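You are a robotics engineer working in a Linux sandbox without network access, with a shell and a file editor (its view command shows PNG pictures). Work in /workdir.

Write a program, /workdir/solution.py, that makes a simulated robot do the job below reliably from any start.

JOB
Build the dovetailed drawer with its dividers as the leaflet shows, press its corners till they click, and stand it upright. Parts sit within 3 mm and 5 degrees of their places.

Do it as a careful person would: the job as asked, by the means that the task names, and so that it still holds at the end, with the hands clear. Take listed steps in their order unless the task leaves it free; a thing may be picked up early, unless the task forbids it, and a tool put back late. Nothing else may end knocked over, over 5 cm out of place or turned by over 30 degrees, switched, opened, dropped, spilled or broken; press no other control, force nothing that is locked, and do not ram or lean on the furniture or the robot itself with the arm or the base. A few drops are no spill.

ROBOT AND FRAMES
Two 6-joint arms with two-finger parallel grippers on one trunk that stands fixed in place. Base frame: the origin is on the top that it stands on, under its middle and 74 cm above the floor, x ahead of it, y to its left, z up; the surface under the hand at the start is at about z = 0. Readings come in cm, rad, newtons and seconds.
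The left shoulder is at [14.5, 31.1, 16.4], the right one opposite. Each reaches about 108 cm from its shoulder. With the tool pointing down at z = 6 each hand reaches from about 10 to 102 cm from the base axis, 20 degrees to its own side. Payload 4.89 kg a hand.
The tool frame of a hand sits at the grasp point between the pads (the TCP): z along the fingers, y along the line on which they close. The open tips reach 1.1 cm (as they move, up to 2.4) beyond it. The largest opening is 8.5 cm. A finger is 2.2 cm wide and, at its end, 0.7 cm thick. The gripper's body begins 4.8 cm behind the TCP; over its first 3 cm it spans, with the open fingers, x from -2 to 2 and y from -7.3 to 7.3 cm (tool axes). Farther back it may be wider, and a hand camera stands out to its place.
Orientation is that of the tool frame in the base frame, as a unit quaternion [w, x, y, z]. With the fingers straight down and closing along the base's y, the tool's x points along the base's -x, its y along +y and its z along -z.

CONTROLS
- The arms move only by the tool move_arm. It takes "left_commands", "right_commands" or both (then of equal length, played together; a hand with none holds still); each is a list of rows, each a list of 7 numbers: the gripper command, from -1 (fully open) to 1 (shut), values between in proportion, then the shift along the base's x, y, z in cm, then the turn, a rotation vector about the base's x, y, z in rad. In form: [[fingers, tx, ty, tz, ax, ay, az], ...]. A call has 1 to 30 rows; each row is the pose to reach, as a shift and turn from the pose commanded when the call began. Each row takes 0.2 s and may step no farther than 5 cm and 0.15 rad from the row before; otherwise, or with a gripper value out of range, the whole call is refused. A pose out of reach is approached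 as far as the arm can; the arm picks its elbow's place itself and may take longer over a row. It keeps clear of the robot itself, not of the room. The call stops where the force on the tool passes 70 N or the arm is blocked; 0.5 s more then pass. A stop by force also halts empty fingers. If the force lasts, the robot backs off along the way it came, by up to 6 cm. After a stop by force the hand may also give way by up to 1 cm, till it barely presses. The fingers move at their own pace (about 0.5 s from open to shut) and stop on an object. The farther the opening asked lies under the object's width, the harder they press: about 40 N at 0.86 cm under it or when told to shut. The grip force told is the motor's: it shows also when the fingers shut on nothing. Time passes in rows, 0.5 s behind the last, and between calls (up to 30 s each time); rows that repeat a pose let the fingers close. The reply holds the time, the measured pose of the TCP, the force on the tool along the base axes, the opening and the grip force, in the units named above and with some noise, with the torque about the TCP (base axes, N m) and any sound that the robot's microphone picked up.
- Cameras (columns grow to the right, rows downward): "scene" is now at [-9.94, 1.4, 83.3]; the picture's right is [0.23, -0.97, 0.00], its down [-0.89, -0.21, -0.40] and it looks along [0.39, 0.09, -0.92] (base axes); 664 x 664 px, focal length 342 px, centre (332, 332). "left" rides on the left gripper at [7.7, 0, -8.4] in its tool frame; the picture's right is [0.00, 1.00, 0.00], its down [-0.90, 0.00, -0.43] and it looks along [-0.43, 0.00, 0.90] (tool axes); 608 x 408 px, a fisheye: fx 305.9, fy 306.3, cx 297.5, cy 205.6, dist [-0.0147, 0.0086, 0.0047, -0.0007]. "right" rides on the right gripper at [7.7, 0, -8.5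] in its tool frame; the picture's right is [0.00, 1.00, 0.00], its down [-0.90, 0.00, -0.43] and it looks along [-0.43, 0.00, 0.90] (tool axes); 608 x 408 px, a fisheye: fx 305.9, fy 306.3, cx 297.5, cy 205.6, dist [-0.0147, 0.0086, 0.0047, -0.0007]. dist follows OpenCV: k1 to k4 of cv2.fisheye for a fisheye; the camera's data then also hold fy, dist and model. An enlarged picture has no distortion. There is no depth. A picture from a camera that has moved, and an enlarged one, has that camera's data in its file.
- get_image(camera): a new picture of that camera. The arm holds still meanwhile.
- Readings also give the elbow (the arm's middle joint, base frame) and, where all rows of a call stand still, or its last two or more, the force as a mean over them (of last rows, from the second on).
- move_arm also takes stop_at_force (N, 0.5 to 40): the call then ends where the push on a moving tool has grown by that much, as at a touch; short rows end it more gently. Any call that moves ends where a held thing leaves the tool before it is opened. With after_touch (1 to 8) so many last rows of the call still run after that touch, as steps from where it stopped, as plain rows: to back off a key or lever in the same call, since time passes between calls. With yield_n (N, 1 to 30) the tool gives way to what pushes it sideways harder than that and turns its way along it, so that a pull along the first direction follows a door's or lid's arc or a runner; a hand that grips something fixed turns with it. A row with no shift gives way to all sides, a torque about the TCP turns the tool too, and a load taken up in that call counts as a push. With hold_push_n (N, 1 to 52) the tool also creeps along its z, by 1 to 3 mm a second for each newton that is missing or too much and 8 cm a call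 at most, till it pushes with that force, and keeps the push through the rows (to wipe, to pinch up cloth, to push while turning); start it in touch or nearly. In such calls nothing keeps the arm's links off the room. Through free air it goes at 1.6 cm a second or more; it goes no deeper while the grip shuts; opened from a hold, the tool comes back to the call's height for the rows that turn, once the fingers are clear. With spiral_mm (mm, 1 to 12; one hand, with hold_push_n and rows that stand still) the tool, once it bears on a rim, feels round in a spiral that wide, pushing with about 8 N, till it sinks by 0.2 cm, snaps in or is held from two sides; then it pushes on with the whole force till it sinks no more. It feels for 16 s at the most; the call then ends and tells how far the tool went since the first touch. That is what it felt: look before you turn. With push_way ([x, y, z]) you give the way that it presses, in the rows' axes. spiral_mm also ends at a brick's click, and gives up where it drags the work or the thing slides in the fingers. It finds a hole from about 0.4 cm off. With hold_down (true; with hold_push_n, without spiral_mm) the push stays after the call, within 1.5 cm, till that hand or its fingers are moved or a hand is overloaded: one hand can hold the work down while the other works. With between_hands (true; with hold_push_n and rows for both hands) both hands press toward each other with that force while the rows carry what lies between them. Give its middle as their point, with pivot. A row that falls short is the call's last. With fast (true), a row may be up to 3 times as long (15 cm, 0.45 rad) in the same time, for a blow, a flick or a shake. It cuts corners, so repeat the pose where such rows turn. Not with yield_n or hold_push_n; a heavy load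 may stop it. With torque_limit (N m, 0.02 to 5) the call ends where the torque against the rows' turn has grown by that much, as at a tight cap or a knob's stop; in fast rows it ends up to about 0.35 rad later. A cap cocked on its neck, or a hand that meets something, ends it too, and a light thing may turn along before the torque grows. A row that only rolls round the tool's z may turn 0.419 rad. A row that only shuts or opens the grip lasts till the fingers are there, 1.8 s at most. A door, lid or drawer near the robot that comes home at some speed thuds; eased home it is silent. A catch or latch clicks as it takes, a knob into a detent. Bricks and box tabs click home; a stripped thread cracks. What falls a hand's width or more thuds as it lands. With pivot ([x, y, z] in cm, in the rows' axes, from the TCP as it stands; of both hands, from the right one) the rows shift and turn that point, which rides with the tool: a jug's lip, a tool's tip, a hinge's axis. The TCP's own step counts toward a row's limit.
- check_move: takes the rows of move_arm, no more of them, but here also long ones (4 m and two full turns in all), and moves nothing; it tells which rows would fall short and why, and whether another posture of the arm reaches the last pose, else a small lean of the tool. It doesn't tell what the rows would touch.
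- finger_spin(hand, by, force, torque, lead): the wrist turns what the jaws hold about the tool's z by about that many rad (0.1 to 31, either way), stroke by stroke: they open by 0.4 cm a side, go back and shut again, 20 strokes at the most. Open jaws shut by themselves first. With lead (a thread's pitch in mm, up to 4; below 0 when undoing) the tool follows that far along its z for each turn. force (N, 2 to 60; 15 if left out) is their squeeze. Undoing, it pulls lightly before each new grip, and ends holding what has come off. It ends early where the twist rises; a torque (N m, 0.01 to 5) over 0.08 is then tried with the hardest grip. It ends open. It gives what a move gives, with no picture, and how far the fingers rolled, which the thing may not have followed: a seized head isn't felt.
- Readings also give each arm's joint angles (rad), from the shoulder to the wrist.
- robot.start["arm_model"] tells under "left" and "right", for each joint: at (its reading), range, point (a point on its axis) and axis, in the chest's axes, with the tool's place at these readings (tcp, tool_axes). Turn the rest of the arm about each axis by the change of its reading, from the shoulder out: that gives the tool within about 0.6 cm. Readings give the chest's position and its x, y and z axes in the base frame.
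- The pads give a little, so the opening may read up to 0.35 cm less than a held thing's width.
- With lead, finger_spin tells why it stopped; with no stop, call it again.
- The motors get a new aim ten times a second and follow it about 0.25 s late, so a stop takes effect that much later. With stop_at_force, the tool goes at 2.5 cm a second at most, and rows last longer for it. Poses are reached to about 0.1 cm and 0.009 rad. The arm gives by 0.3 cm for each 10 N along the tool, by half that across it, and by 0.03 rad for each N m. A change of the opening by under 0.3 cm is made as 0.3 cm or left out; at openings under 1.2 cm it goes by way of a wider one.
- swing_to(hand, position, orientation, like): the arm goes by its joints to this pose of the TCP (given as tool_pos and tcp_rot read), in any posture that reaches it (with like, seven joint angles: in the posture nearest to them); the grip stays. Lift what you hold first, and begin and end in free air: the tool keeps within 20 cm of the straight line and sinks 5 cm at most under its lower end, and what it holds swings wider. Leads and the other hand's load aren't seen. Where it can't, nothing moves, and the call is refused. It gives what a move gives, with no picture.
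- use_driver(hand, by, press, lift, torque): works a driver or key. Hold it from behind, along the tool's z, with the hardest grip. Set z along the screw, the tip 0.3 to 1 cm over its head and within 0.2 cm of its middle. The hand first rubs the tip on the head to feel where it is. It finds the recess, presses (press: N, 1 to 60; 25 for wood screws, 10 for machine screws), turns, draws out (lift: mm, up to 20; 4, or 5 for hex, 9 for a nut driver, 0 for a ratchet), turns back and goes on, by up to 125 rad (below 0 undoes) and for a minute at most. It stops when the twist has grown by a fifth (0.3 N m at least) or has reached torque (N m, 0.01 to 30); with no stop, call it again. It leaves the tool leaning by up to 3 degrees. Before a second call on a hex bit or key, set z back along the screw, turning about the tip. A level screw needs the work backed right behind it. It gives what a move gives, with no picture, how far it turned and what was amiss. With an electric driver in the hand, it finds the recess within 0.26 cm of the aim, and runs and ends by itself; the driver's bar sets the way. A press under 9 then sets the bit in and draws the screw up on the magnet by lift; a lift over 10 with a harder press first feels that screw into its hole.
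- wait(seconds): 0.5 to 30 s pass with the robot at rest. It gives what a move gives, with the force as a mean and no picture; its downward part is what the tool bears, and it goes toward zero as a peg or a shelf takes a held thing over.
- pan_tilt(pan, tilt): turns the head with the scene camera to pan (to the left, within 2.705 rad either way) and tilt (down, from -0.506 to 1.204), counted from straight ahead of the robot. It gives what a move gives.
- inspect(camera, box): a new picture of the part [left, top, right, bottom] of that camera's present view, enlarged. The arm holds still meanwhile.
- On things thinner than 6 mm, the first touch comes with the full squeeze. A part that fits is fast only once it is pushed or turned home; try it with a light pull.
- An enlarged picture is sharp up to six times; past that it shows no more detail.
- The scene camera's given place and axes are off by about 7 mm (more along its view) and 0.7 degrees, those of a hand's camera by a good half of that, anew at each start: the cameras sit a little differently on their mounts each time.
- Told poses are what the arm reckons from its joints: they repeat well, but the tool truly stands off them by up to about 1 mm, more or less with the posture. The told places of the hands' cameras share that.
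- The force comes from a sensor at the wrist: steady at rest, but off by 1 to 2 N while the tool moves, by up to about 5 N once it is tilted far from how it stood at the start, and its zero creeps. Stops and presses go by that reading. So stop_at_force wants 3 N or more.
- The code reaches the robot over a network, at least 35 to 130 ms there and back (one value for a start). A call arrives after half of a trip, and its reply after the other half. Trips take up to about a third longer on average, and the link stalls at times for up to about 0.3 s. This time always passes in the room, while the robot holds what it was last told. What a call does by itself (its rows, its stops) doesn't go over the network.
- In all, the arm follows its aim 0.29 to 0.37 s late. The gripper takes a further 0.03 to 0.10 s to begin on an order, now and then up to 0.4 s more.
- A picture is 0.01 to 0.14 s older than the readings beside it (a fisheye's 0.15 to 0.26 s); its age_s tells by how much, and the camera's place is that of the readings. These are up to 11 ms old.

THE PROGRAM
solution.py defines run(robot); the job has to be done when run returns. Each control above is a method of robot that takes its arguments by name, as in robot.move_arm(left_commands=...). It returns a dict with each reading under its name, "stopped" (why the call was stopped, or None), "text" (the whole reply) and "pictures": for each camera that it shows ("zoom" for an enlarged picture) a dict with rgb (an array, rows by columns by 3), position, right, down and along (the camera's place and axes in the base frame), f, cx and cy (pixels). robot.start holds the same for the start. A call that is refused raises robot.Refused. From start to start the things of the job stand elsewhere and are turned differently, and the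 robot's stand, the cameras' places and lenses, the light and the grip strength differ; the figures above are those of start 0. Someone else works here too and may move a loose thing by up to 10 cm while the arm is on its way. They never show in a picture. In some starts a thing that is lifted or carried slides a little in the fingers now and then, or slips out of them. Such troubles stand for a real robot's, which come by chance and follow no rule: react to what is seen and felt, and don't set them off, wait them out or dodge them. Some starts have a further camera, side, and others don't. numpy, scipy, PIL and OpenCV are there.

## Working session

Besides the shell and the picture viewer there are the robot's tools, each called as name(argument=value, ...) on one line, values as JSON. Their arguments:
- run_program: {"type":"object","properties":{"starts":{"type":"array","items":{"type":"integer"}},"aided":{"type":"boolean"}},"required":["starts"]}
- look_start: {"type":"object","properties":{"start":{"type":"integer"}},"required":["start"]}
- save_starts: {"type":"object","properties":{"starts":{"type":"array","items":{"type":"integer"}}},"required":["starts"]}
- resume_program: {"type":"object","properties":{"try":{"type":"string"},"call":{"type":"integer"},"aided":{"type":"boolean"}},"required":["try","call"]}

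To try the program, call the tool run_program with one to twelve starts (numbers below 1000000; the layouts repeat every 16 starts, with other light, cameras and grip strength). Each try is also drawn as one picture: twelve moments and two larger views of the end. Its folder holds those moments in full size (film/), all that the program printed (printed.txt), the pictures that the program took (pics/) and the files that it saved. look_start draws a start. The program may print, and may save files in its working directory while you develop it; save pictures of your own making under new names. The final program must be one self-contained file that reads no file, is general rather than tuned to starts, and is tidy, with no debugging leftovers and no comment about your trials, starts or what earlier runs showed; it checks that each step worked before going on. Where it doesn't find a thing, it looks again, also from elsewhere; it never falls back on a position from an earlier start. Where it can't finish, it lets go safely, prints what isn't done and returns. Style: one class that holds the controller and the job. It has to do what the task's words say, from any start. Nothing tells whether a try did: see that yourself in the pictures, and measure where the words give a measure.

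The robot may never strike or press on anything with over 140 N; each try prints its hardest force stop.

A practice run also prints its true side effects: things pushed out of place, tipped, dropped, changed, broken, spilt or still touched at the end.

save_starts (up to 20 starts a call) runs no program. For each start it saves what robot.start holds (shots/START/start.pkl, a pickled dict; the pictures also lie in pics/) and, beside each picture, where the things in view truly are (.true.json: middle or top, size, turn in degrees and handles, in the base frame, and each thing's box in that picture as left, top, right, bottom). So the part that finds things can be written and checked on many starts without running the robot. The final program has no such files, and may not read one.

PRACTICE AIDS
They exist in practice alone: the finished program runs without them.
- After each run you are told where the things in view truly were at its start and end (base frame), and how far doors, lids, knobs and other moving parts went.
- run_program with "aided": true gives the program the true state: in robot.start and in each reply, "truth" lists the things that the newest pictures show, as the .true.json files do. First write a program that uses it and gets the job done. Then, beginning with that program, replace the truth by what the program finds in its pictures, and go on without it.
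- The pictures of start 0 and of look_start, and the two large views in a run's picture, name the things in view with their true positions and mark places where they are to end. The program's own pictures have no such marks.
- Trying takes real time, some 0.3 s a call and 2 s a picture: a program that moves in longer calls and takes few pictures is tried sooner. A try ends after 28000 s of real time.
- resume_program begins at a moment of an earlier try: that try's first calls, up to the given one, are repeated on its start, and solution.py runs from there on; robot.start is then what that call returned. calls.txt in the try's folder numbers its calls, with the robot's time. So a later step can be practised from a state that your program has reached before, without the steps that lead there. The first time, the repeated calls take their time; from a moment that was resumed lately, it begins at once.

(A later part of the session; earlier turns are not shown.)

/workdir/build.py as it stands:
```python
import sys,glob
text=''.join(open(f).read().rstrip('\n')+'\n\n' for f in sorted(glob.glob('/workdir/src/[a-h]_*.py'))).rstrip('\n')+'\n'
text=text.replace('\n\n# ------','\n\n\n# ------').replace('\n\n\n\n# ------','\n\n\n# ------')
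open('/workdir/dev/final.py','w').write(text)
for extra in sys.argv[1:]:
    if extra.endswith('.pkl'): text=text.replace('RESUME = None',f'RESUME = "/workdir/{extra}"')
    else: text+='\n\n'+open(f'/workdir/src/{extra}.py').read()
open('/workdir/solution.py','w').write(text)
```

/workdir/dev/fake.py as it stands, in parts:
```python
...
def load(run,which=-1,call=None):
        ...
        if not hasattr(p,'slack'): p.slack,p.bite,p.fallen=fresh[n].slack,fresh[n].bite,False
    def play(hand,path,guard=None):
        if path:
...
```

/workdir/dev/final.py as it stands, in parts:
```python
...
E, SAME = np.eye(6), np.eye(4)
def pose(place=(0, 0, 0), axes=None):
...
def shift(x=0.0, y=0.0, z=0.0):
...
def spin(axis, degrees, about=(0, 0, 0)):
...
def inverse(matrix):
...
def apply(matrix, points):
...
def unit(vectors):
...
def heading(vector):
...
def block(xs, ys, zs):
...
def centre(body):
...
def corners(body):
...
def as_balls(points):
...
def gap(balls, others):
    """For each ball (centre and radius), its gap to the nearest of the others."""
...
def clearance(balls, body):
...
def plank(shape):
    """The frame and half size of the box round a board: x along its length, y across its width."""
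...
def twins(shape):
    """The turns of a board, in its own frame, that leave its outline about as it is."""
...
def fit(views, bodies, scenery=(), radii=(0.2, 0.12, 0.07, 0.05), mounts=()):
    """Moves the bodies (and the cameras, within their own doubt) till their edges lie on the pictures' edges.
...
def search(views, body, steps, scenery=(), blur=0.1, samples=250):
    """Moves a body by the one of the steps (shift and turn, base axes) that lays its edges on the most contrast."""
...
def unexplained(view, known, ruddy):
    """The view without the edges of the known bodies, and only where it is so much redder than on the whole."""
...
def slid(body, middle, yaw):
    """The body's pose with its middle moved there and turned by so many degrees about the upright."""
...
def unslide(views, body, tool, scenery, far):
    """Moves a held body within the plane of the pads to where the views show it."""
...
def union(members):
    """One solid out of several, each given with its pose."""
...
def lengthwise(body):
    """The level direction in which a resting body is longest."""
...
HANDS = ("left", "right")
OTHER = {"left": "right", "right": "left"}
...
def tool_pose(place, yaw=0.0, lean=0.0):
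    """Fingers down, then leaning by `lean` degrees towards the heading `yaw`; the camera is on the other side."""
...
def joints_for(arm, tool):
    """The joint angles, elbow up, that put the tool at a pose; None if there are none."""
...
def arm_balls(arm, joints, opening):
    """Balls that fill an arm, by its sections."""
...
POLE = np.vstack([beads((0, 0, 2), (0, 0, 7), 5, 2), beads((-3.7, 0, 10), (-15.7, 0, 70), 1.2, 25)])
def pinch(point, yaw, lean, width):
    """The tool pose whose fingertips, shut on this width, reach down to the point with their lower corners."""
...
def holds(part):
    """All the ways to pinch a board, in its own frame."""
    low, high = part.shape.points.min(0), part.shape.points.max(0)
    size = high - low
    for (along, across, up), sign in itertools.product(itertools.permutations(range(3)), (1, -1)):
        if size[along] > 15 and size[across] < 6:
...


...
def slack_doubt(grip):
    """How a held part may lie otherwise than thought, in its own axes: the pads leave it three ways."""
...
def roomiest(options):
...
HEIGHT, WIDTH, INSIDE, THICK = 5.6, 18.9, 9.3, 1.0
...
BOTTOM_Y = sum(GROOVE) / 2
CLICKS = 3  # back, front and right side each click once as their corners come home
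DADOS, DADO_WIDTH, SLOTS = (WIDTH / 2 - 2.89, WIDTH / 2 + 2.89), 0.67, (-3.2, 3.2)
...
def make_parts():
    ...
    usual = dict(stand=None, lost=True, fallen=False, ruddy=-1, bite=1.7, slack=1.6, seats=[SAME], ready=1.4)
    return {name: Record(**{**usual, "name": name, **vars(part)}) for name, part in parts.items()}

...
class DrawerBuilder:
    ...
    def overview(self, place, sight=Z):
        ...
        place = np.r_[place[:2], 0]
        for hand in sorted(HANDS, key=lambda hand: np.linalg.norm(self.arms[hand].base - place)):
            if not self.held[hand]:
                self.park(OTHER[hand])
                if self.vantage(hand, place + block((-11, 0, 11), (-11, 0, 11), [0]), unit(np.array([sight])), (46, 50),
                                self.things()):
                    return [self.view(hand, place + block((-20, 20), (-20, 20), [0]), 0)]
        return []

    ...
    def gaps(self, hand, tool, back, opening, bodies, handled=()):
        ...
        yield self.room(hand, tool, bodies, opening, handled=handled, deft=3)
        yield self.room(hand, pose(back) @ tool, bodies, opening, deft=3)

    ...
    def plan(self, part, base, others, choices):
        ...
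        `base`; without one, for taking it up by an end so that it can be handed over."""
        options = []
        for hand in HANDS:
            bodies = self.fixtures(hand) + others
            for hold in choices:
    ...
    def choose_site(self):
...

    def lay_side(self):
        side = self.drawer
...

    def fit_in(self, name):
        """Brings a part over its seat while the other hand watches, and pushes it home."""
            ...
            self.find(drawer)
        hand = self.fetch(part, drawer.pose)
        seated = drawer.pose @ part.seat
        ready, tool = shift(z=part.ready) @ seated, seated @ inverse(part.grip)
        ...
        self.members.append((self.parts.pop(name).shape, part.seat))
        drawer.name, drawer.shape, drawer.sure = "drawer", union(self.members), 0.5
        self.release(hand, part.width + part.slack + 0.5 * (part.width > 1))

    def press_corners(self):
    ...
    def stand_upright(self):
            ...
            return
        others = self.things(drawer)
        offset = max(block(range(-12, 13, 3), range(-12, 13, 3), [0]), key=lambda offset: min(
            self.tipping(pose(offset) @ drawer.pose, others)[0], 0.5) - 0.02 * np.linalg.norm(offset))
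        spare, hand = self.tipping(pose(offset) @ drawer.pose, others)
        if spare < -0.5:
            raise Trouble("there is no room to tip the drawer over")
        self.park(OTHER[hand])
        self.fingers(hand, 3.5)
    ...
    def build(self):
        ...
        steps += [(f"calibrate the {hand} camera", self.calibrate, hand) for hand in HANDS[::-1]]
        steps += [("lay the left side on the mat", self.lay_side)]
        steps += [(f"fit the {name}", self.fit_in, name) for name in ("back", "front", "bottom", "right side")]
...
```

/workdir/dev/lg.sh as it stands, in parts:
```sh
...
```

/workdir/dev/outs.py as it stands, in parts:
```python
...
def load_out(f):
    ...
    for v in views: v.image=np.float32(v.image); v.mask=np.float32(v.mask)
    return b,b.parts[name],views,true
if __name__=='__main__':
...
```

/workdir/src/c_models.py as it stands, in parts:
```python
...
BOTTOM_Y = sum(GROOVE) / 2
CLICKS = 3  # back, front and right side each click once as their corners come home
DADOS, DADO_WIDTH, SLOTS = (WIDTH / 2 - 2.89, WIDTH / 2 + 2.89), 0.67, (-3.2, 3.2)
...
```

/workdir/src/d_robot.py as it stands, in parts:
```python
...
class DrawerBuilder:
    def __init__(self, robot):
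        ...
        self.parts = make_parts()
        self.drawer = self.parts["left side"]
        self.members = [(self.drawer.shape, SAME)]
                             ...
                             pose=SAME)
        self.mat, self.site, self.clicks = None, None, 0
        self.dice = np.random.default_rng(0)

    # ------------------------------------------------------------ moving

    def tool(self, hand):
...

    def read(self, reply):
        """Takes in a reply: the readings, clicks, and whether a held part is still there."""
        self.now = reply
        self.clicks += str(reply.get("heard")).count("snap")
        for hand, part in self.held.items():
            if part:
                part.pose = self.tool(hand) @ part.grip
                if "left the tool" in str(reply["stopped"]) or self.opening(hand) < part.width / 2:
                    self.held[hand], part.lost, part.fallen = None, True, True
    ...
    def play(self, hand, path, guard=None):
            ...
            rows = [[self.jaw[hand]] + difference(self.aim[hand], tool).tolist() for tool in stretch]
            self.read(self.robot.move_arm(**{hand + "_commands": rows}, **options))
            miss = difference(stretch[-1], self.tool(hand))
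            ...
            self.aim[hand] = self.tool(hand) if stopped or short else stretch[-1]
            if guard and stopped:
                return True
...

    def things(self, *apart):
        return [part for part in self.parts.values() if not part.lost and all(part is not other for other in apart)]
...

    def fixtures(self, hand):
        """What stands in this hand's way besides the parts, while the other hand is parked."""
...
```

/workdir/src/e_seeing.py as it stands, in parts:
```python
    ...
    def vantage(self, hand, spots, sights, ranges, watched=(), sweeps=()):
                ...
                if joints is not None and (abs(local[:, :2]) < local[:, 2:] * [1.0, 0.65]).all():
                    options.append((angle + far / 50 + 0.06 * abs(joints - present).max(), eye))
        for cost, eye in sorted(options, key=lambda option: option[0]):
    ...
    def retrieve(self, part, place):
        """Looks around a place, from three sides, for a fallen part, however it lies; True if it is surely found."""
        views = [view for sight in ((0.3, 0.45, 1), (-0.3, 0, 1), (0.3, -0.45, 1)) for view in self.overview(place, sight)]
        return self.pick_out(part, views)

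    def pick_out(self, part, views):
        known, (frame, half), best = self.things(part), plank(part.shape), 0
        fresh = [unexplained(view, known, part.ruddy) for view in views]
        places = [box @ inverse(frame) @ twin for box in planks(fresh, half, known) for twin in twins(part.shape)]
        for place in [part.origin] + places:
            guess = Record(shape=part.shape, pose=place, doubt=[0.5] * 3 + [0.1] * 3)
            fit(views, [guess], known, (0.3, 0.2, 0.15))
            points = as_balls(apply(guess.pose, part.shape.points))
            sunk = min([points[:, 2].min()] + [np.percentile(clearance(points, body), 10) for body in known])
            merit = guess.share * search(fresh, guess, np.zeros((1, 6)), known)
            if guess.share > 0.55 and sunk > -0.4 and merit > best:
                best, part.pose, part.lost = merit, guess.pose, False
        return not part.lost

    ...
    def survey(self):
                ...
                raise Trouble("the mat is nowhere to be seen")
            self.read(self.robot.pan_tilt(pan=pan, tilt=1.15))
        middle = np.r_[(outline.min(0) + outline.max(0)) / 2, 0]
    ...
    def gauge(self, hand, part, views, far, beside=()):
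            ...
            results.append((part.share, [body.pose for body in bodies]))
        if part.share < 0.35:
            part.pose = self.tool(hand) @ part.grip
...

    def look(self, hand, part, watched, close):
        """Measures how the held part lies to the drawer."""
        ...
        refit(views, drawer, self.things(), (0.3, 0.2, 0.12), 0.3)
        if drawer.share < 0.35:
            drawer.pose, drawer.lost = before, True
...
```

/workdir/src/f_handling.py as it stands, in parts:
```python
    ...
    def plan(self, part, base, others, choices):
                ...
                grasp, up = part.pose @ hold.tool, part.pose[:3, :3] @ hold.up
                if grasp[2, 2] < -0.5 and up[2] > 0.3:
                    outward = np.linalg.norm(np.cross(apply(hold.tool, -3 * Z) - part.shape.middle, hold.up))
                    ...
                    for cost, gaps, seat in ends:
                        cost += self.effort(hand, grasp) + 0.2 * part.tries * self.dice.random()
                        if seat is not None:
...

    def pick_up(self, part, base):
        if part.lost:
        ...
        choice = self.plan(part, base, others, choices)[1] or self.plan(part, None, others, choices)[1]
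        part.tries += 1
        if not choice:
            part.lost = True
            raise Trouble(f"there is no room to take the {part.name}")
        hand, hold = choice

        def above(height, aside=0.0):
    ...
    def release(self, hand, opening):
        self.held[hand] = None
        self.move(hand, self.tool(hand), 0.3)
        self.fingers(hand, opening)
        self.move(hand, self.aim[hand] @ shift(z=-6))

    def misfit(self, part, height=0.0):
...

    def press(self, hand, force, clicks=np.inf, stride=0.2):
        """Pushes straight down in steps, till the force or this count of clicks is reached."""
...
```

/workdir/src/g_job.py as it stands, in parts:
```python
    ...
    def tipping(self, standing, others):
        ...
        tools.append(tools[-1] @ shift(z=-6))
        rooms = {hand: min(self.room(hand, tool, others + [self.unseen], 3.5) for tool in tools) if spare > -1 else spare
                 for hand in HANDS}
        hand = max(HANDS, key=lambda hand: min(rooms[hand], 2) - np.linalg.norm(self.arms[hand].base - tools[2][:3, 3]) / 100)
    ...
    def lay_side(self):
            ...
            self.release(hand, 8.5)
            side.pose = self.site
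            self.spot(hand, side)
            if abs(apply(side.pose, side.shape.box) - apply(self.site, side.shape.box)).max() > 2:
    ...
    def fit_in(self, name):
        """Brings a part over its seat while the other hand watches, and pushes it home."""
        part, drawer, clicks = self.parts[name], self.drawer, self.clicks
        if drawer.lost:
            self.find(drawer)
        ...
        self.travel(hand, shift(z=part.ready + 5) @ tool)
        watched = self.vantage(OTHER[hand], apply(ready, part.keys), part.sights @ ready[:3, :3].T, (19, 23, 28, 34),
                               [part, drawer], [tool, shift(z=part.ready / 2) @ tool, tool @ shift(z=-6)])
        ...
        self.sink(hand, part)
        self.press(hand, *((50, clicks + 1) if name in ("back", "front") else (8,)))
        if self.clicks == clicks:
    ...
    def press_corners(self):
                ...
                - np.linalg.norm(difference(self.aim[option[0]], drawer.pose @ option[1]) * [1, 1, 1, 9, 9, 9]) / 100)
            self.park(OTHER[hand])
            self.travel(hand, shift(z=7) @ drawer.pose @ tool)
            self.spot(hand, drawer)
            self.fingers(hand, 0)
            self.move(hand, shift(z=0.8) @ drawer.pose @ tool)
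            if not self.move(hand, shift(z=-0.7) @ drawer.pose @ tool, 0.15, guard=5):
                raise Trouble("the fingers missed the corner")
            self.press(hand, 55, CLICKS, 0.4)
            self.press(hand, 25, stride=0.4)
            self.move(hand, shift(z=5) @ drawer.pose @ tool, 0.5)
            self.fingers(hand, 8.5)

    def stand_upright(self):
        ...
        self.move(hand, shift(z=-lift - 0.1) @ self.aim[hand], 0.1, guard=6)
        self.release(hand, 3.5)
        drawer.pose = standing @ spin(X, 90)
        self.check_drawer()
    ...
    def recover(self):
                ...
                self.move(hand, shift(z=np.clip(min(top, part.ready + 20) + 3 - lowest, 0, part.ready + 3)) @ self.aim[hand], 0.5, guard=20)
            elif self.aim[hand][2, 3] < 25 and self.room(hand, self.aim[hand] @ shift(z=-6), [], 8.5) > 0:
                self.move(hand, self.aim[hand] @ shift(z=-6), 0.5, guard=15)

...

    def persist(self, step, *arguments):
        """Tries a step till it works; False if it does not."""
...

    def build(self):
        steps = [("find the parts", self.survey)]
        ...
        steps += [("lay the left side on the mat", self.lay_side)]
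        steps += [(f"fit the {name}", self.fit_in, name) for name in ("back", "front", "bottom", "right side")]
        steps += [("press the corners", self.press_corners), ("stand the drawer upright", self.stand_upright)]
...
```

```bash
cd /workdir && dev/lg.sh 042_start45 136 200 170 | head -32; dev/lg.sh 042_start39 283 345 170 | head -24
```

```text
[136 t384] pick_out front views 3 [38.34 22.32 2.82] x86.2 y62.8 up[0. -1. -0.] merit 0.57 ok True TRUE [('drawer front', [38.5, 23.1, 2.8], -94.0, 90)]
[139 t419] spot left front [38.31 22.31 2.82] x86.2 y56.3 up[0. -1. -0.] share 0.85 seen 87
[141 t422] spot left front [38.32 22.29 2.82] x86.2 y64.6 up[0. -1. -0.] share 0.86 seen 86
[143 t427] clasp left front hold w1.4 o7 lean 30 at [45.89 21.76 6.58] along [-0.5 0.03 -0.87] opening 1.39 force [-1.3 -1.17 -0.03]
[150 t449] gauge front share 0.42 seen 280 slid 0.27 cm 0.2 deg
[153 t453] gauge front share 0.42 seen 268 slid 0.04 cm 0.1 deg
[155 t458] clasp right front hold w5.6 o1.5 lean 45 at [31.52 -6.46 15.6 ] along [-0.46 0.65 -0.6 ] opening 5.60 force [2.51 -0.48 -0.52]
[160 t474] fetched front by right width 5.60 along [-0.46 0.65 -0.6 ] place [23.78 9.06 11.81] along [-0.71 0.01 -0.71]
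[165 t489] TROUBLE the front is not where it should be in the fingers < gauge < look < fit_in
[165 t489] gauge front share 0.34 seen 408 slid 0.00 cm 0.0 deg
[165 t489] look front close False share 0.34/0.86 misfit [-0.25 0.06 6.38 -0.22 0.06 6.38]
[168 t502] fetched front by right width 5.60 along [-0.71 0.01 -0.71] place [23.98 8.99 11.77] along [-0.7 0.01 -0.71]
[172 t512] TROUBLE the front is not where it should be in the fingers < gauge < look < fit_in
[172 t512] gauge front share 0.34 seen 412 slid 0.00 cm 0.0 deg
[172 t512] look front close False share 0.34/0.86 misfit [0.12 -0.03 6.45 0.1 -0.03 6.45]
[175 t524] fetched front by right width 5.60 along [-0.7 0.01 -0.71] place [23.93 8.98 11.76] along [-0.7 0.01 -0.71]
[179 t534] TROUBLE the front is not where it should be in the fingers < gauge < look < fit_in
[179 t534] gauge front share 0.34 seen 414 slid 0.00 cm 0.0 deg
[179 t534] look front close False share 0.34/0.88 misfit [-0.06 0.02 6.35 -0.06 0.03 6.35]
[182 t546] fetched front by right width 5.60 along [-0.7 0.01 -0.71] place [23.95 8.96 11.77] along [-0.7 0.01 -0.71]
[186 t556] gauge front share 0.35 seen 412 slid 0.06 cm 0.5 deg
[186 t556] look front close False share 0.35/0.86 misfit [-0.03 -0.15 6.47 -0.03 -0.11 6.47]
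[191 t560] look front close True share 0.39/0.94 misfit [0. 0.04 1.37 0. 0.02 1.37]
[197 t577] TROUBLE the front does not go in < sink < fit_in
[197 t577] sunk [0.12 0.07 1.03 0.11 0.06 1.03] force [1.1 1.1 4. ]
[200 t588] fetched front by right width 5.60 along [-0.7 0. -0.71] place [23.98 8.98 11.72] along [-0.7 0.01 -0.71]
[283 t738] pick_out second long divider views 3 [31.68 -16.27 4.49] x-100.9 y89.0 up[-0.43 -0.9 -0.07] merit 0.70 ok True TRUE [('long divider', [34.2, -1.3, 7.7], -2.0, 
[287 t771] spot right second long divider [31.67 -16.28 4.47] x-100.8 y89.0 up[-0.43 -0.9 -0.07] share 0.71 seen 196
[289 t773] spot right second long divider [31.66 -16.32 4.43] x-100.8 y89.4 up[-0.43 -0.9 -0.07] share 0.78 seen 193
[291 t778] clasp right second long divider hold w3.8 o7 lean 45 at [32.93 -10.37 9.72] along [-0.11 -0.33 -0.94] opening 3.80 force [-1.35 0.6 -0.82]
[299 t801] gauge second long divider share 0.65 seen 355 slid 0.09 cm 0.6 deg
[302 t804] gauge second long divider share 0.64 seen 337 slid 0.13 cm 0.0 deg
[304 t809] clasp left second long divider hold w0.6 o1.5 lean 0 at [35.06 -9.46 15.87] along [0.28 -0.53 -0.8 ] opening 0.60 force [-0.57 0.95 0.15]
[308 t818] fetched second long divider by left width 0.60 along [0.28 -0.53 -0.8 ] place [32.76 -6.74 6.17] along [-0. 0. -1.]
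[314 t837] gauge second long divider share 0.45 seen 332 slid 0.16 cm 0.4 deg
[314 t837] look second long divider close False share 0.45/0.53 misfit [-0.06 -0.24 9.57 -0.06 -0.45 9.63]
[323 t854] look second long divider close True share 0.74/0.61 misfit [0.03 0.11 4.51 0.03 0.23 4.6 ]
[327 t870] sunk [0.03 -0.05 -0.06 0.03 -0.05 -0.09] force [0.8 -0.2 1.2]
[329 t874] pressed (8,) force [-1.04 1.44 10.62] clicks 3 z 6.14 [0.04 -0.06 -0.07 0.04 -0.06 -0.1 ]
[332 t875] TROUBLE the second long divider is not where it should be in the fingers < gauge < look < fit_in
[332 t875] gauge second long divider share 0.35 seen 282 slid 0.00 cm 0.0 deg
[332 t875] look second long divider close False share 0.35/0.54 misfit [0.05 -0.02 -0.05 0.05 0.01 -0.12]
[335 t891] fetched second long divider by left width 0.60 along [-0. -0.01 -1. ] place [32.74 -6.46 6.24] along [-0. -0.01 -1. ]
[339 t898] gauge second long divider share 0.42 seen 335 slid 0.11 cm 0.5 deg
[339 t898] look second long divider close False share 0.42/0.51 misfit [-0.07 0.04 9.64 -0.07 -0.06 9.76]
[345 t907] look second long divider close True share 0.69/0.62 misfit [-0.05 0. 4.46 -0.05 0.21 4.49]
```

```bash
cd /workdir && cat runs/04[12]_*/log.txt | grep -a "\] look" | sed 's/.*\] look //; s/first //; s/second //; s/ misfit.*//; s/ share / /; s/ close /:/; s/ divider//; s/right side/side/; s/\// /' | python3 -c "
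import sys,collections,numpy as np
d=collections.defaultdict(list)
for l in sys.stdin:
    k,a,b=l.split(); d[k].append((float(a),float(b)))
for k,v in sorted(d.items()):
    v=np.array(v); print(k,len(v),'part',np.sort(v[:,0])[:7],np.median(v[:,0]),'drawer',np.sort(v[:,1])[:5],np.median(v[:,1]))
"; cat > dev/t6.py <<'E'
from outs import *
res=pickle.load(open('found.pkl','rb'))
for f,pz in res.items():
    b,p,views,true=load_out(f)
    if p.name not in('front',): continue
    known=b.things(p); fresh=[unexplained(v,known,-1) for v in views]; out=[]
    for tw in twins(p.shape):
        g=Record(shape=p.shape,pose=pz@tw,doubt=[0.5]*3+[0.1]*3); fit(views,[g],known,(0.3,0.2,0.15))
        knob=apply(g.pose,(-INSIDE-1.5,2.8,WIDTH/2))
        out.append(f"{g.share:.2f} {search(fresh,g,np.zeros((1,6)),known):.0f} e{np.linalg.norm(knob-true[0][1]):.1f}")
    print(f[-15:-4],out,pz[2,:3])
E
cd dev; python3 t6.py
```

```text
44/out_0118 ['0.83 2543 e0.1', '0.49 2007 e1.6', '0.47 1907 e1.6', '0.82 2543 e0.1'] [-1.    0.01  0.  ]
44/out_0134 ['0.73 1995 e0.1', '0.37 1323 e1.6', '0.39 1402 e1.6', '0.73 1985 e0.1'] [-1.    0.01 -0.  ]
45/out_0136 ['0.73 2455 e0.1', '0.55 1988 e1.6', '0.57 2019 e1.6', '0.59 2208 e0.1'] [-0. -1.  0.]
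50/out_0133 ['0.74 2030 e0.2', '0.45 1515 e1.6', '0.44 1430 e1.6', '0.74 2017 e0.2'] [-1.   -0.04 -0.  ]
55/out_0129 ['0.74 2164 e0.3', '0.77 1811 e1.8', '0.73 1741 e1.8', '0.70 1948 e0.2'] [0.82 0.57 0.  ]Traceback (most recent call last):
  File "<string>", line 5, in <module>
    k,a,b=l.split(); d[k].append((float(a),float(b)))
    ^^^^^
ValueError: too many values to unpack (expected 3)
```

```bash
cd /workdir && cat runs/04[12]_*/log.txt | grep -a "\] look" | sed 's/.*\] look //; s/first //; s/second //; s/ misfit.*//; s/ share / /; s/ close /:/; s/ divider//; s/right side/side/; s/left side/side/; s/\// /' | python3 -c "
import sys,collections,numpy as np
d=collections.defaultdict(list)
for l in sys.stdin:
    if len(l.split())!=3: continue
    k,a,b=l.split(); d[k].append((float(a),float(b)))
for k,v in sorted(d.items()):
    v=np.array(v); print(k,len(v),'part',np.sort(v[:,0])[:7],np.median(v[:,0]),'drawer',np.sort(v[:,1])[:5],np.median(v[:,1]))
"; grep -a "vantage" runs/042_start44/log.txt | tail -1;  cat > dev/t7.py <<'E'
from fake import *
b=load('042_start44',call=100)
for yaw,lean in((0,45),(180,-45)):
  for back in (0,2,4,6):
    t=tool_pose((22.84,0.09,11.8),yaw,lean)@shift(z=-back)
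    j=joints_for(b.arms['left'],t)
    if j is None: print('none'); continue
    m=arm_balls(b.arms['left'],j,7)
    print(yaw,back,j,round(b.room('left',t,b.fixtures('left'),7),1),{k:round(float(gap(v,POLE).min()),1) for k,v in vars(m).items()})
E
cd dev; python3 t7.py
```

```text
back:False 10 part [0.59 0.67 0.67 0.69 0.72 0.74 0.76] 0.73 drawer [0.9  0.93 0.94 0.95 0.95] 0.95
back:True 10 part [0.69 0.7  0.73 0.76 0.77 0.77 0.78] 0.77 drawer [0.87 0.89 0.9  0.91 0.91] 0.915
bottom:False 17 part [0.63 0.67 0.7  0.75 0.76 0.77 0.77] 0.79 drawer [0.07 0.22 0.56 0.59 0.61] 0.68
bottom:True 9 part [0.86 0.87 0.87 0.89 0.89 0.9  0.91] 0.89 drawer [0.62 0.69 0.73 0.76 0.76] 0.76
front:False 19 part [0.34 0.34 0.34 0.35 0.35 0.49 0.49] 0.51 drawer [0.81 0.82 0.85 0.86 0.86] 0.87
front:True 14 part [0.39 0.54 0.54 0.54 0.55 0.56 0.71] 0.74 drawer [0.82 0.89 0.93 0.93 0.93] 0.935
long:False 8 part [0.35 0.38 0.42 0.45 0.55 0.59 0.64] 0.5 drawer [0.51 0.53 0.54 0.54 0.68] 0.6100000000000001
long:True 4 part [0.69 0.72 0.73 0.74] 0.725 drawer [0.61 0.62 0.72 0.84] 0.6699999999999999
short:False 17 part [0.42 0.6  0.61 0.62 0.62 0.63 0.64] 0.67 drawer [0.57 0.58 0.58 0.59 0.59] 0.6
short:True 15 part [0.64 0.69 0.71 0.72 0.72 0.73 0.73] 0.74 drawer [0.58 0.65 0.67 0.68 0.69] 0.7
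side:False 12 part [0.66 0.75 0.77 0.79 0.8  0.81 0.82] 0.815 drawer [0.37 0.47 0.48 0.52 0.52] 0.5549999999999999
side:True 6 part [0.86 0.9  0.9  0.93 0.94 0.95] 0.915 drawer [0.36 0.47 0.55 0.56 0.58] 0.555
[146 t447 c112] vantage right True [ 29.37 -15.    14.45] along [-0.28  0.81 -0.51]
0 0 [1.25 0.19 2.35 2.84 2.31 1.13] 2.3 {'root': 25.2, 'forearm': 18.3, 'wrist': 6.7, 'camera': 4.5, 'palm': 10.3, 'fingers': 14.2}
0 2 [1.29 0.14 2.34 2.75 2.32 1.18] 1.5 {'root': 27.1, 'forearm': 18.9, 'wrist': 5.5, 'camera': 4.1, 'palm': 9.8, 'fingers': 13.6}
0 4 [1.32 0.1  2.32 2.66 2.33 1.22] 0.5 {'root': 29.0, 'forearm': 18.6, 'wrist': 4.5, 'camera': 4.1, 'palm': 8.7, 'fingers': 13.2}
0 6 [1.35 0.06 2.3  2.57 2.33 1.27] -0.7 {'root': 29.8, 'forearm': 17.9, 'wrist': 3.3, 'camera': 4.4, 'palm': 7.6, 'fingers': 13.1}
180 0 [ 1.25  0.19  2.35  2.84  2.31 -2.01] 2.7 {'root': 25.2, 'forearm': 18.3, 'wrist': 6.7, 'camera': 16.3, 'palm': 10.3, 'fingers': 14.2}
180 2 [ 1.29  0.14  2.34  2.75  2.32 -1.96] 1.5 {'root': 27.1, 'forearm': 18.9, 'wrist': 5.5, 'camera': 16.3, 'palm': 9.8, 'fingers': 13.6}
180 4 [ 1.32  0.1   2.32  2.66  2.33 -1.92] 0.5 {'root': 29.0, 'forearm': 18.6, 'wrist': 4.5, 'camera': 16.4, 'palm': 8.7, 'fingers': 13.2}
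180 6 [ 1.35  0.06  2.3   2.57  2.33 -1.87] -0.7 {'root': 29.8, 'forearm': 17.9, 'wrist': 3.3, 'camera': 16.4, 'palm': 7.6, 'fingers': 13.1}
```

```bash
cd /workdir && python3 - <<'E'
def sub(f,a,b,n=1):
    s=open(f).read(); assert s.count(a)>=1,(f,a); open(f,'w').write(s.replace(a,b) if n==0 else s.replace(a,b,n))
D,S,H,J='src/d_robot.py','src/e_seeing.py','src/f_handling.py','src/g_job.py'
sub(D,"self.mat, self.site, self.clicks = None, None, 0","self.mat, self.site, self.clicks, self.setbacks = None, None, 0, 0")
sub(D,'''    # ------------------------------------------------------------ moving
''','''    def whim(self):
        """A chance cost, growing with the setbacks in a step, that makes a new try differ from the last."""
        return 0.2 * self.setbacks * self.dice.random()

    # ------------------------------------------------------------ moving
''')
sub(D,'''    def fixtures(self, hand):''','''    def back_off(self, hand):
        """Draws the empty fingers clear: along their length, or straight up if the arm has no room for that."""
        ways, bodies = (self.aim[hand] @ shift(z=-6), shift(z=6) @ self.aim[hand]), self.obstacles(hand)[:2]
        self.move(hand, max(ways, key=lambda tool: min(self.room(hand, tool, bodies, self.opening(hand)), 0)), guard=15)

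    def fixtures(self, hand):''')
sub(S,"options.append((angle + far / 50 + 0.06 * abs(joints - present).max(), eye))","options.append((angle + far / 50 + 0.06 * abs(joints - present).max() + self.whim(), eye))")
sub(S,'''        """Looks around a place, from three sides, for a fallen part, however it lies; True if it is surely found."""
        views = [view for sight in ((0.3, 0.45, 1), (-0.3, 0, 1), (0.3, -0.45, 1)) for view in self.overview(place, sight)]
        return self.pick_out(part, views)
''','''        """Looks around a place, from three sides, for a fallen part, however it lies; True if it is surely found."""
        views = [view for sight in ((0.3, 0.45, 1), (-0.3, 0, 1), (0.3, -0.45, 1)) for view in self.overview(place, sight)]
        if part is not self.drawer or len(self.members) == 1:
            return len(views) > 1 and self.pick_out(part, views)
        for angle in (90, 0):
            part.pose = part.origin @ spin(X, angle)
            part.fallen = not self.locate(part, views)
            if not part.fallen:
                break
        return not part.lost
''')
sub(S,'''            merit = guess.share * search(fresh, guess, np.zeros((1, 6)), known)
            if guess.share > 0.55 and sunk > -0.4 and merit > best:
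                best, part.pose, part.lost = merit, guess.pose, False
''','''            merit = guess.share * search(fresh, guess, np.zeros((1, 6)), known) * (100 + np.trace(last.T @ place[:3, :3]))
            if guess.share > min(part.sure, 0.55) and sunk > -0.4 and merit > best:
                best, part.pose, part.lost = merit, guess.pose, False
''')
sub(S,"        known, (frame, half), best = self.things(part), plank(part.shape), 0","        known, (frame, half), last, best = self.things(part), plank(part.shape), part.pose[:3, :3], 0")
sub(S,"        if part.share < 0.35:","        if part.share < 0.3:")
sub(S,"        if drawer.share < 0.35:","        if drawer.share < 0.3:")
sub(S,'''    def look(self, hand, part, watched, close):''','''    def examine(self, hand, part):
        """Looks at the inner face of a held wall to see on which side its groove runs."""
        inward = unit((centre(self.drawer) - centre(part)) * [1, 1, 0]) + 0.5 * Z
        if self.vantage(OTHER[hand], corners(part), unit(inward[None]), (26, 32, 38), [part]):
            views, shares = self.glances(hand, [corners(part)], True), []
            for twin in twins(part.shape)[::3]:
                probe = Record(shape=part.shape, pose=part.pose @ twin, doubt=slack_doubt(part.grip))
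                unslide(views, probe, self.tool(hand), self.things(part), 3.5)
                fit(views, [probe], self.things(part))
                shares.append((probe.share, twin))
            twin = max(shares, key=lambda share: share[0])[1]
            part.grip, part.pose, part.fallen = part.grip @ twin, part.pose @ twin, False
            if twin is not SAME:
                raise Trouble(f"the {part.name} is the wrong way round")

    def look(self, hand, part, watched, close):''')
sub(H,"if grasp[2, 2] < -0.5 and up[2] > 0.3:","if grasp[2, 2] < -0.5 and up[2] > -0.2:")
sub(H,"cost += self.effort(hand, grasp) + 0.2 * part.tries * self.dice.random()","cost += self.effort(hand, grasp) + self.whim()")
sub(H,'''        part.tries += 1
        if not choice:
            part.lost = True
''','''        if not choice:
            part.lost = True
            if part.fallen:
                self.drag(part)
''')
sub(H,'''    def pick_up(self, part, base):''','''    def drag(self, part):
        """Slides a part that lies too tight for the fingers out into the open, under their shut tips."""
        others, (frame, half), options = self.things(part), plank(part.shape), []
        frame, points = part.pose @ frame, apply(part.pose, part.shape.points[::4]) + 0.3 * Z

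        def free(places):
            return min(clearance(as_balls(places), body).min() for body in others)

        def gaps(hand, tool, step):
            yield 3 + 5 * min(free(np.vstack(np.linspace(points, points + step, 8))) - min(free(points), 0.3), 0)
            for goal in (tool, shift(z=7) @ tool, pose(step / 2) @ tool, pose(step) @ tool):
                yield self.room(hand, goal, self.fixtures(hand) + others, 0, deft=3)

        for angle, far, offset in itertools.product(range(0, 360, 15), (5, 9, 13), (-5, 0, 5)):
            step = apply(spin(Z, angle), far * lengthwise(part))
            top = apply(frame, (offset, 0, np.copysign(half[2], frame[2, 2])))
            onto_mat = np.diff(self.inside_mat([top, top + step]).clip(-5, 0))[0]
            cost = 0.1 * far - 0.01 * step @ (top - frame[:3, 3]) - min(free([top + step]), 7) + max(onto_mat, 0)
            for hand, yaw in itertools.product(HANDS, range(0, 360, 90)):
                tool = pinch(top, heading(frame[:3, 0]) + yaw, 0, 0)
                options.append((cost + self.effort(hand, tool) + self.whim(), gaps(hand, tool, step), (hand, tool, step)))
        choice = roomiest(options)[1]
        if choice:
            hand, tool, step = choice
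            self.touch(hand, tool)
            self.press(hand, 12)
            self.move(hand, pose(step) @ self.aim[hand], 0.5, guard=12)

    def touch(self, hand, tool):
        """Sets the shut fingertips down at this pose."""
        self.park(OTHER[hand])
        self.fingers(hand, 0)
        self.travel(hand, shift(z=7) @ tool)
        self.move(hand, shift(z=0.8) @ tool)
        if not self.move(hand, shift(z=-0.7) @ tool, 0.15, guard=5):
            raise Trouble("the fingertips met nothing")

    def pick_up(self, part, base):''')
sub(H,'''        self.held[hand] = None
        self.move(hand, self.tool(hand), 0.3)
        self.fingers(hand, opening)
        self.move(hand, self.aim[hand] @ shift(z=-6))
''','''        self.held[hand] = None
        self.move(hand, self.tool(hand), 0.3)
        self.fingers(hand, opening)
        self.back_off(hand)
''')
s=open(H).read(); a=s.index("    def press(self")
open(H,'w').write(s[:a]+'''    def press(self, hand, least, clicks=0, stride=0.2):
        """Pushes straight down in steps with at least this force, and harder till so many clicks have been heard."""
        rest = self.force(hand)
        for _ in range(20):
            push = self.force(hand) - rest
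            missing = (least if self.clicks >= clicks else 50) - push[2]
            if missing < 0:
                return
            deeper = min(stride, 0.1 + 0.03 * missing)
            self.move(hand, shift(0.012 * push[0], 0.012 * push[1], -deeper) @ self.aim[hand], stride / 2)
''')
sub(J,"min(self.room(hand, tool, others + [self.unseen], 3.5) for tool in tools) if spare > -1 else spare\n                 for hand in HANDS}","min(self.room(hand, tool, bodies, 3.5) for tool in tools) if spare > -1 else spare\n                 for hand in HANDS for bodies in [others + self.fixtures(hand)]}")
sub(J,'''        part, drawer, clicks = self.parts[name], self.drawer, self.clicks
        if drawer.lost:''','''        part, drawer, clicks = self.parts.get(name), self.drawer, self.clicks
        if part is None:
            return
        if drawer.lost:''')
sub(J,'''        watched = self.vantage(''','''        if part.fallen and name in WALLS:
            self.examine(hand, part)
        watched = self.vantage(''')
sub(J,'''self.press(hand, *((50, clicks + 1) if name in ("back", "front") else (8,)))''','''self.press(hand, 8, clicks + (name in WALLS))''')
sub(J,'''            self.park(OTHER[hand])
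            self.travel(hand, shift(z=7) @ drawer.pose @ tool)
            self.spot(hand, drawer)
            self.fingers(hand, 0)
            self.move(hand, shift(z=0.8) @ drawer.pose @ tool)
            if not self.move(hand, shift(z=-0.7) @ drawer.pose @ tool, 0.15, guard=5):
                raise Trouble("the fingers missed the corner")
            self.press(hand, 55, CLICKS, 0.4)
            self.press(hand, 25, stride=0.4)
            self.move(hand, shift(z=5) @ drawer.pose @ tool, 0.5)
            self.fingers(hand, 8.5)
''','''            self.park(OTHER[hand])
            self.fingers(hand, 8.5)
            self.travel(hand, shift(z=7) @ drawer.pose @ tool)
            self.spot(hand, drawer)
            self.touch(hand, drawer.pose @ tool)
            self.press(hand, 25, CLICKS, 0.4)
            self.move(hand, shift(z=5) @ drawer.pose @ tool, 0.5)
''')
sub(J,'''                self.release(hand, 3.5)
                part.lost = True''','''                part.lost = part.fallen = True
                self.release(hand, 3.5)''')
sub(J,'''            elif self.aim[hand][2, 3] < 25 and self.room(hand, self.aim[hand] @ shift(z=-6), [], 8.5) > 0:
                self.move(hand, self.aim[hand] @ shift(z=-6), 0.5, guard=15)''','''            elif self.aim[hand][2, 3] < 25:
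                self.back_off(hand)''')
s=open(J).read(); a=s.index("    def persist("); b=s.index("    def build(")
open(J,'w').write(s[:a]+'''    def attempt(self, step, *arguments):
        try:
            step(*arguments)
        except (Trouble, self.robot.Refused) as trouble:
            print(f"{self.now['clock']:.0f} s: {trouble}")
            return False
        return True

    def persist(self, step, *arguments):
        """Tries a step till it works; False if it does not."""
        for self.setbacks in range(8):
            if self.attempt(step, *arguments):
                return True
            self.attempt(self.recover)
        return False

'''+s[b:])
sub(J,'''            side.pose = self.site
''','''            side.pose, side.fallen = self.site, False
''')
sub('src/c_models.py',"CLICKS = 3 ","WALLS = (\"back\", \"front\")\nCLICKS = 3 ")
sub(J,'for name in ("back", "front", "bottom", "right side")]','for name in WALLS + ("bottom", "right side")]')
E
grep -n "self.aim\[hand\] = self.tool(hand)" src/*.py
```

```text
src/d_robot.py:64:            self.aim[hand] = self.tool(hand) if stopped or short else stretch[-1]
src/g_job.py:155:            self.aim[hand] = self.tool(hand)
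```

```bash
cd /workdir && python3 - <<'E'
def sub(f,a,b,n=1):
    s=open(f).read(); assert s.count(a)>=1,(f,a); open(f,'w').write(s.replace(a,b) if n==0 else s.replace(a,b,n))
D,S,H,J='src/d_robot.py','src/e_seeing.py','src/f_handling.py','src/g_job.py'
sub(D,'''    def read(self, reply):
        """Takes in a reply: the readings, clicks, and whether a held part is still there."""
        self.now = reply
        self.clicks += str(reply.get("heard")).count("snap")
''','''    def feel(self):
        """Takes in the last reply: clicks, and whether a held part is still there."""
        self.clicks += str(self.now.get("heard")).count("snap")
''')
sub(D,'str(reply["stopped"]) or','str(self.now["stopped"]) or')
sub(D,'''self.read(self.robot.move_arm(**{hand + "_commands": rows}, **options))''','''self.now = self.robot.move_arm(**{hand + "_commands": rows}, **options)''')
sub(D,'''            if guard and stopped:''','''            self.feel()
            if guard and stopped:''')
sub(S,"self.read(self.robot.pan_tilt(pan=pan, tilt=1.15))","self.now = self.robot.pan_tilt(pan=pan, tilt=1.15)")
sub(J,'''            self.aim[hand] = self.tool(hand)
''','')
sub('dev/fake.py',"    def play(hand","    b.setbacks=0\n    for n,p in b.parts.items():\n        p.ruddy=fresh[n].ruddy\n    def play(hand")
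sub('dev/outs.py',"    return b,b.parts","    b.setbacks=0\n    return b,b.parts")
E
python3 build.py; cat > dev/t8.py <<'E'
from fake import *
import re
rng=np.random.default_rng(0)
runs=[f'041_start{n}' for n in (17,19,20,22,25,26)]+[f'042_start{n}' for n in (34,37,39,43,46,47)]
tot={}
for run in runs:
    line=[]
    for f in sorted(glob.glob(f'/workdir/runs/{run}/state_*.pkl')):
        done=pickle.load(open(f,'rb'))[1]
        if done not in (4,5,6,7,9,10,12): continue
        b=load(run,call=int(f[-8:-4])); d=b.drawer; p0=d.pose; s=''
        name={4:'back',5:'front',6:'bottom',7:'right side',10:'first long divider',12:'first short divider'}.get(done)
        if name and name not in b.parts: continue
        for k in range(5):
            while True:
                a=rng.uniform(0,6.28); r=rng.uniform(3,10); d.pose=p0
                d.pose=slid(d,centre(d)+[r*np.cos(a),r*np.sin(a),0],rng.uniform(-25,25))
                pts=as_balls(apply(d.pose,d.shape.points[::5]))
                if min(clearance(pts,o).min() for o in b.things(d))>0.5: break
            if name:
                p=b.parts[name]; ok=b.plan(p,d.pose,b.things(p),list(holds(p)))[1] is not None
            else:
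                others=b.things(d)
                offset = max(block(range(-12, 13, 3), range(-12, 13, 3), [0]), key=lambda offset: min(b.tipping(pose(offset) @ d.pose, others)[0], 0.5) - 0.02 * np.linalg.norm(offset))
                spare,hand=b.tipping(pose(offset)@d.pose,others)
                ok=spare>-0.5 and min(b.room(hand,d.pose@TIPPING_GRASP@shift(z=z),b.fixtures(hand)+others,3.5) for z in (0,-8))>0
            s+='.' if ok else 'X'; tot.setdefault(done,[]).append(ok)
        line.append(f'{done}:{s}')
    print(run,*line,flush=True)
print({k:round(np.mean(v),2) for k,v in tot.items()})
E
cd dev; time python3 t8.py
```

```text
041_start17 4:..... 5:.X... 6:..... 7:..... 9:...X. 10:..... 12:.....
041_start19 4:..... 5:...XX 6:..... 7:..... 9:....X 10:..... 12:.....
041_start20 4:..... 5:X.... 6:..... 7:..... 9:..... 10:..... 12:.....
041_start22 4:..... 5:....X 6:..... 7:..... 9:..... 10:..... 12:.....
041_start25 4:....X 5:...X. 6:..... 7:..... 9:....X 10:..... 12:.....
041_start26 4:..... 5:XX..X 6:..... 7:..... 9:..X.. 10:..... 12:.....
042_start34 4:..X.. 5:.XX.. 6:..... 7:..... 9:X.... 10:..... 12:.....
042_start37 4:..... 5:...X. 6:..... 7:..... 9:..... 10:.....
042_start39 4:..... 5:...X. 6:..... 7:..... 9:..... 10:..... 12:.....
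042_start43 4:..... 5:...X. 6:..... 7:..... 9:XXXXX 10:XXXXX
042_start46 4:..... 5:..X.. 6:..... 7:..... 9:..X.. 10:..... 12:.....
042_start47 4:..... 5:...X. 6:..... 7:..... 9:..... 10:..... 12:.....
{4: np.float64(0.97), 5: np.float64(0.73), 6: np.float64(1.0), 7: np.float64(1.0), 9: np.float64(0.82), 10: np.float64(0.92), 12: np.float64(1.0)}
real	1m2.263s
user	1m1.847s
sys	0m0.268s
```

```bash
cd /workdir && python3 - <<'E'
def sub(f,a,b,n=1):
    s=open(f).read(); assert s.count(a)>=1,(f,a); open(f,'w').write(s.replace(a,b) if n==0 else s.replace(a,b,n))
B,C,D,S,H,J=['src/'+n+'.py' for n in('b_arm','c_models','d_robot','e_seeing','f_handling','g_job')]
sub(B,"    low, high = part.shape.points.min(0), part.shape.points.max(0)\n    size = high - low\n    for (along","    low, high = part.handle.points.min(0), part.handle.points.max(0)\n    size = high - low\n    for (along")
sub(C,'''Record(**{**usual, "name": name, **vars(part)})''','''Record(**{**usual, "name": name, "handle": part.shape, **vars(part)})''')
sub(H,"yield self.room(hand, pose(back) @ tool, bodies, opening, deft=3)","yield self.room(hand, pose(back) @ tool, bodies, opening, handled=handled, deft=3)")
sub(H,'''        options = []
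        for hand in HANDS:
            bodies''','''        options = []
        for hand in self.free_hands():
            bodies''')
sub(D,'''    def things(self, *apart):''','''    def free_hands(self):
        return [hand for hand in HANDS if not self.held[hand]]

    def things(self, *apart):''')
sub(H,"for hand, yaw in itertools.product(HANDS, range(0, 360, 90)):","for hand, yaw in itertools.product(self.free_hands(), range(0, 360, 90)):")
sub(S,'''        for hand in sorted(HANDS, key=lambda hand: np.linalg.norm(self.arms[hand].base - place)):
            if not self.held[hand]:
                self.park(OTHER[hand])
                if self.vantage(hand, place + block((-11, 0, 11), (-11, 0, 11), [0]), unit(np.array([sight])), (46, 50),
                                self.things()):
                    return [self.view(hand, place + block((-20, 20), (-20, 20), [0]), 0)]
''','''        spots = place + block((-11, 0, 11), (-11, 0, 11), [0])
        for hand in sorted(self.free_hands(), key=lambda hand: np.linalg.norm(self.arms[hand].base - place)):
            self.park(OTHER[hand])
            if self.vantage(hand, spots, unit(np.array([sight])), (46, 50), self.things()):
                return [self.view(hand, place + block((-20, 20), (-20, 20), [0]), 0)]
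''')
sub(H,'''        if not choice:
            raise Trouble(f"the {part.name} cannot be handed over")''','''        if not choice or self.held[taker]:
            raise Trouble(f"the {part.name} cannot be handed over")''')
s=open(J).read(); a=s.index("    def lay_side("); b=s.index("    def fit_in(")
open(J,'w').write(s[:a]+'''    def off_site(self):
        return abs(corners(self.drawer) - apply(self.site, self.drawer.shape.box)).max() > 2

    def lay_down(self):
        """Brings the drawer, as far as it is built, to its site."""
        drawer = self.drawer
        if drawer.lost:
            self.find(drawer)
        if self.site is None:
            self.choose_site()
        if self.off_site():
            hand = self.fetch(drawer, self.site)
            self.travel(hand, shift(z=3.5) @ self.site @ inverse(drawer.grip))
            self.move(hand, shift(z=-0.3) @ self.site @ inverse(drawer.grip), 0.3, guard=5)
            self.release(hand, 8.5)
            drawer.pose, drawer.fallen = self.site, False
            self.spot(hand, drawer)
            if self.off_site():
                raise Trouble(f"the {drawer.name} is not where it was laid")

'''+s[b:])
sub(J,"self.lay_side)","self.lay_down)")
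sub(J,'''        hand = self.fetch(part, drawer.pose)
        seated''','''        if name in WALLS and self.setbacks % 2:
            self.lay_down()
        hand = self.fetch(part, drawer.pose)
        seated''')
sub(J,'''        drawer.name, drawer.shape, drawer.sure = "drawer", union(self.members), 0.5
''','''        drawer.name, drawer.shape, drawer.sure = "drawer", union(self.members), 0.5
        drawer.handle = part.shape if name == "right side" else drawer.handle
''')
sub(J,'''            return
        others = self.things(drawer)
        offset = max(block(range(-12, 13, 3), range(-12, 13, 3), [0]), key=lambda offset: min(
            self.tipping(pose(offset) @ drawer.pose, others)[0], 0.5) - 0.02 * np.linalg.norm(offset))
        spare, hand = self.tipping(pose(offset) @ drawer.pose, others)
        if spare < -0.5:
''','''            return
        if self.setbacks % 2:
            self.lay_down()
        others = self.things(drawer)
        offset = max(block(range(-12, 13, 3), range(-12, 13, 3), [0]), key=lambda offset: min(
            self.tipping(pose(offset) @ drawer.pose, others)[0], 0.5) - 0.02 * np.linalg.norm(offset))
        spare, hand = self.tipping(pose(offset) @ drawer.pose, others)
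        if spare < (-0.5 if self.setbacks else 0.1):
''')
sub(J,'''                part.lost = part.fallen = True
                self.release''','''                self.move(hand, shift(z=-7) @ self.aim[hand], 0.3, guard=6)
                part.lost = part.fallen = True
                self.release''')
sub('dev/fake.py',"p.ruddy=fresh[n].ruddy","p.ruddy=fresh[n].ruddy; p.handle=getattr(p,'handle',fresh[n].shape if n!='left side' or len(b.members)<5 else fresh['right side'].shape)")
sub('dev/outs.py',"    b.setbacks=0\n","    b.setbacks=0\n    for p in b.parts.values(): p.handle=getattr(p,'handle',p.shape)\n")
E
python3 build.py; cat > dev/t9.py <<'E'
from fake import *
rng=np.random.default_rng(0)
runs=[f'041_start{n}' for n in (17,19,20,22,25,26)]+[f'042_start{n}' for n in (34,37,39,46,47)]
for run in runs:
    line=[]
    for f in sorted(glob.glob(f'/workdir/runs/{run}/state_*.pkl')):
        done=pickle.load(open(f,'rb'))[1]
        if done not in (5,9): continue
        b=load(run,call=int(f[-8:-4])); d=b.drawer; p0=d.pose; s=''
        for k in range(6):
            while True:
                a=rng.uniform(0,6.28); r=rng.uniform(3,10); d.pose=p0
                d.pose=slid(d,centre(d)+[r*np.cos(a),r*np.sin(a),0],rng.uniform(-25,25))
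                pts=as_balls(apply(d.pose,d.shape.points[::5]))
                if min(clearance(pts,o).min() for o in b.things(d))>0.5: break
            b.held={'left':Record(name='x') if done==5 else None,'right':None}
            sp,ch=b.plan(d,b.site,b.things(d),list(holds(d)))
            s+=f" {ch[0][0]}{ch[1].offset}/{np.degrees(np.arccos(-ch[1].tool[:3,2]@ch[1].up)):.0f}" if ch else ' X'
        line.append(f'{done}:{s}')
    print(run,*line,flush=True)
from outs import *
res=pickle.load(open('found.pkl','rb'))
for f in res:
    if '34/out_0268' in f or '47/out_0398' in f:
        b,p,views,true=load_out(f); p.pose=res[f]; p.lost=False
        b.touch=lambda h,t:print('touch',h,t[:3,3],centre(p),lengthwise(p)); b.press=lambda *a:0; b.move=lambda h,g,*a,**k:print('step',g[:3,3]-b.aim[h][:3,3])
        t=time.time(); b.drag(p); print(time.time()-t)
E
cd dev; time python3 t9.py;  python3 t1.py | sed 's/ (.*site/ site/'
```

```text
041_start17 5: r0/0 r0/0 r0/0 r0/0 r0/0 r0/0 9: l0/0 l0/0 l0/0 l0/0 l0/0 l0/0
041_start19 5: r0/0 r0/0 r0/0 r0/0 r0/0 r0/0 9: l0/0 l0/0 l0/0 l0/0 l0/0 l0/0
041_start20 5: X r0/0 r0/0 r0/0 r0/0 r0/0 9: l0/0 l0/0 l0/0 l0/0 l0/0 l0/0
041_start22 5: r0/0 r0/0 r0/0 r0/0 r0/0 r0/0 9: l0/0 l0/0 l0/0 l0/0 l0/0 l0/0
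041_start25 5: r1.5/30 r0/0 r0/0 r0/0 r0/0 r0/0 9: l0/0 l0/0 l0/0 l0/0 l0/0 l0/0
041_start26 5: X X r1.5/0 X r1.5/0 r1.5/0 9: l0/0 l0/0 l0/0 l0/0 l0/0 l0/0
042_start34 5: r0/0 X r0/0 r0/0 r0/0 X 9: l0/0 l0/0 l0/0 l0/0 l0/0 l0/0
042_start37 5: r0/0 r0/0 r0/0 r0/0 r0/0 r0/0 9: l0/0 l0/0 l0/0 r0/0 l0/0 l0/0
042_start39 5: r0/0 r0/0 r0/0 r0/0 r0/0 r0/0 9: l0/0 l0/0 l0/0 l0/0 l0/0 l0/0
042_start46 5: r0/0 r0/0 r0/0 r0/0 r0/0 r0/0 9: l0/0 l0/0 l0/0 l0/0 l0/0 l0/0
042_start47 5: r0/0 r0/0 r0/0 r0/0 r0/0 r0/0 9: l0/0 l0/0 l0/0 l0/0 l0/0 l0/0
touch right [ 29.71 -12.58   3.05] [ 25.35 -10.13   0.4 ] [-0.87  0.49  0.  ]
step [ 7.85 -4.4   0.  ]
0.21146941184997559
touch right [ 38.37 -19.06   3.6 ] [ 33.46 -20.     0.88] [-0.98 -0.19 -0.  ]
step [11.7   5.66  0.  ]
0.28882431983947754
040_start0 site [30. 19.] 10 2.0s
041_start17 site [32. 10.] 0 2.5s
041_start18 site [30. 19.] 10 2.5s
041_start19 site [32.  9.] -10 1.9s
041_start20 site [30. 20.] 10 2.0s
041_start21 site [28.  4.] -10 2.4s
041_start22 site [30.  9.] -10 2.4s
041_start23 site [32.  9.] 0 2.0s
041_start24 site [29. -2.] 10 1.5s
041_start25 site [32. 18.] 20 1.8s
041_start26 site [32. 25.] 30 2.3s
real	0m10.230s
user	0m10.120s
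sys	0m0.240s
```

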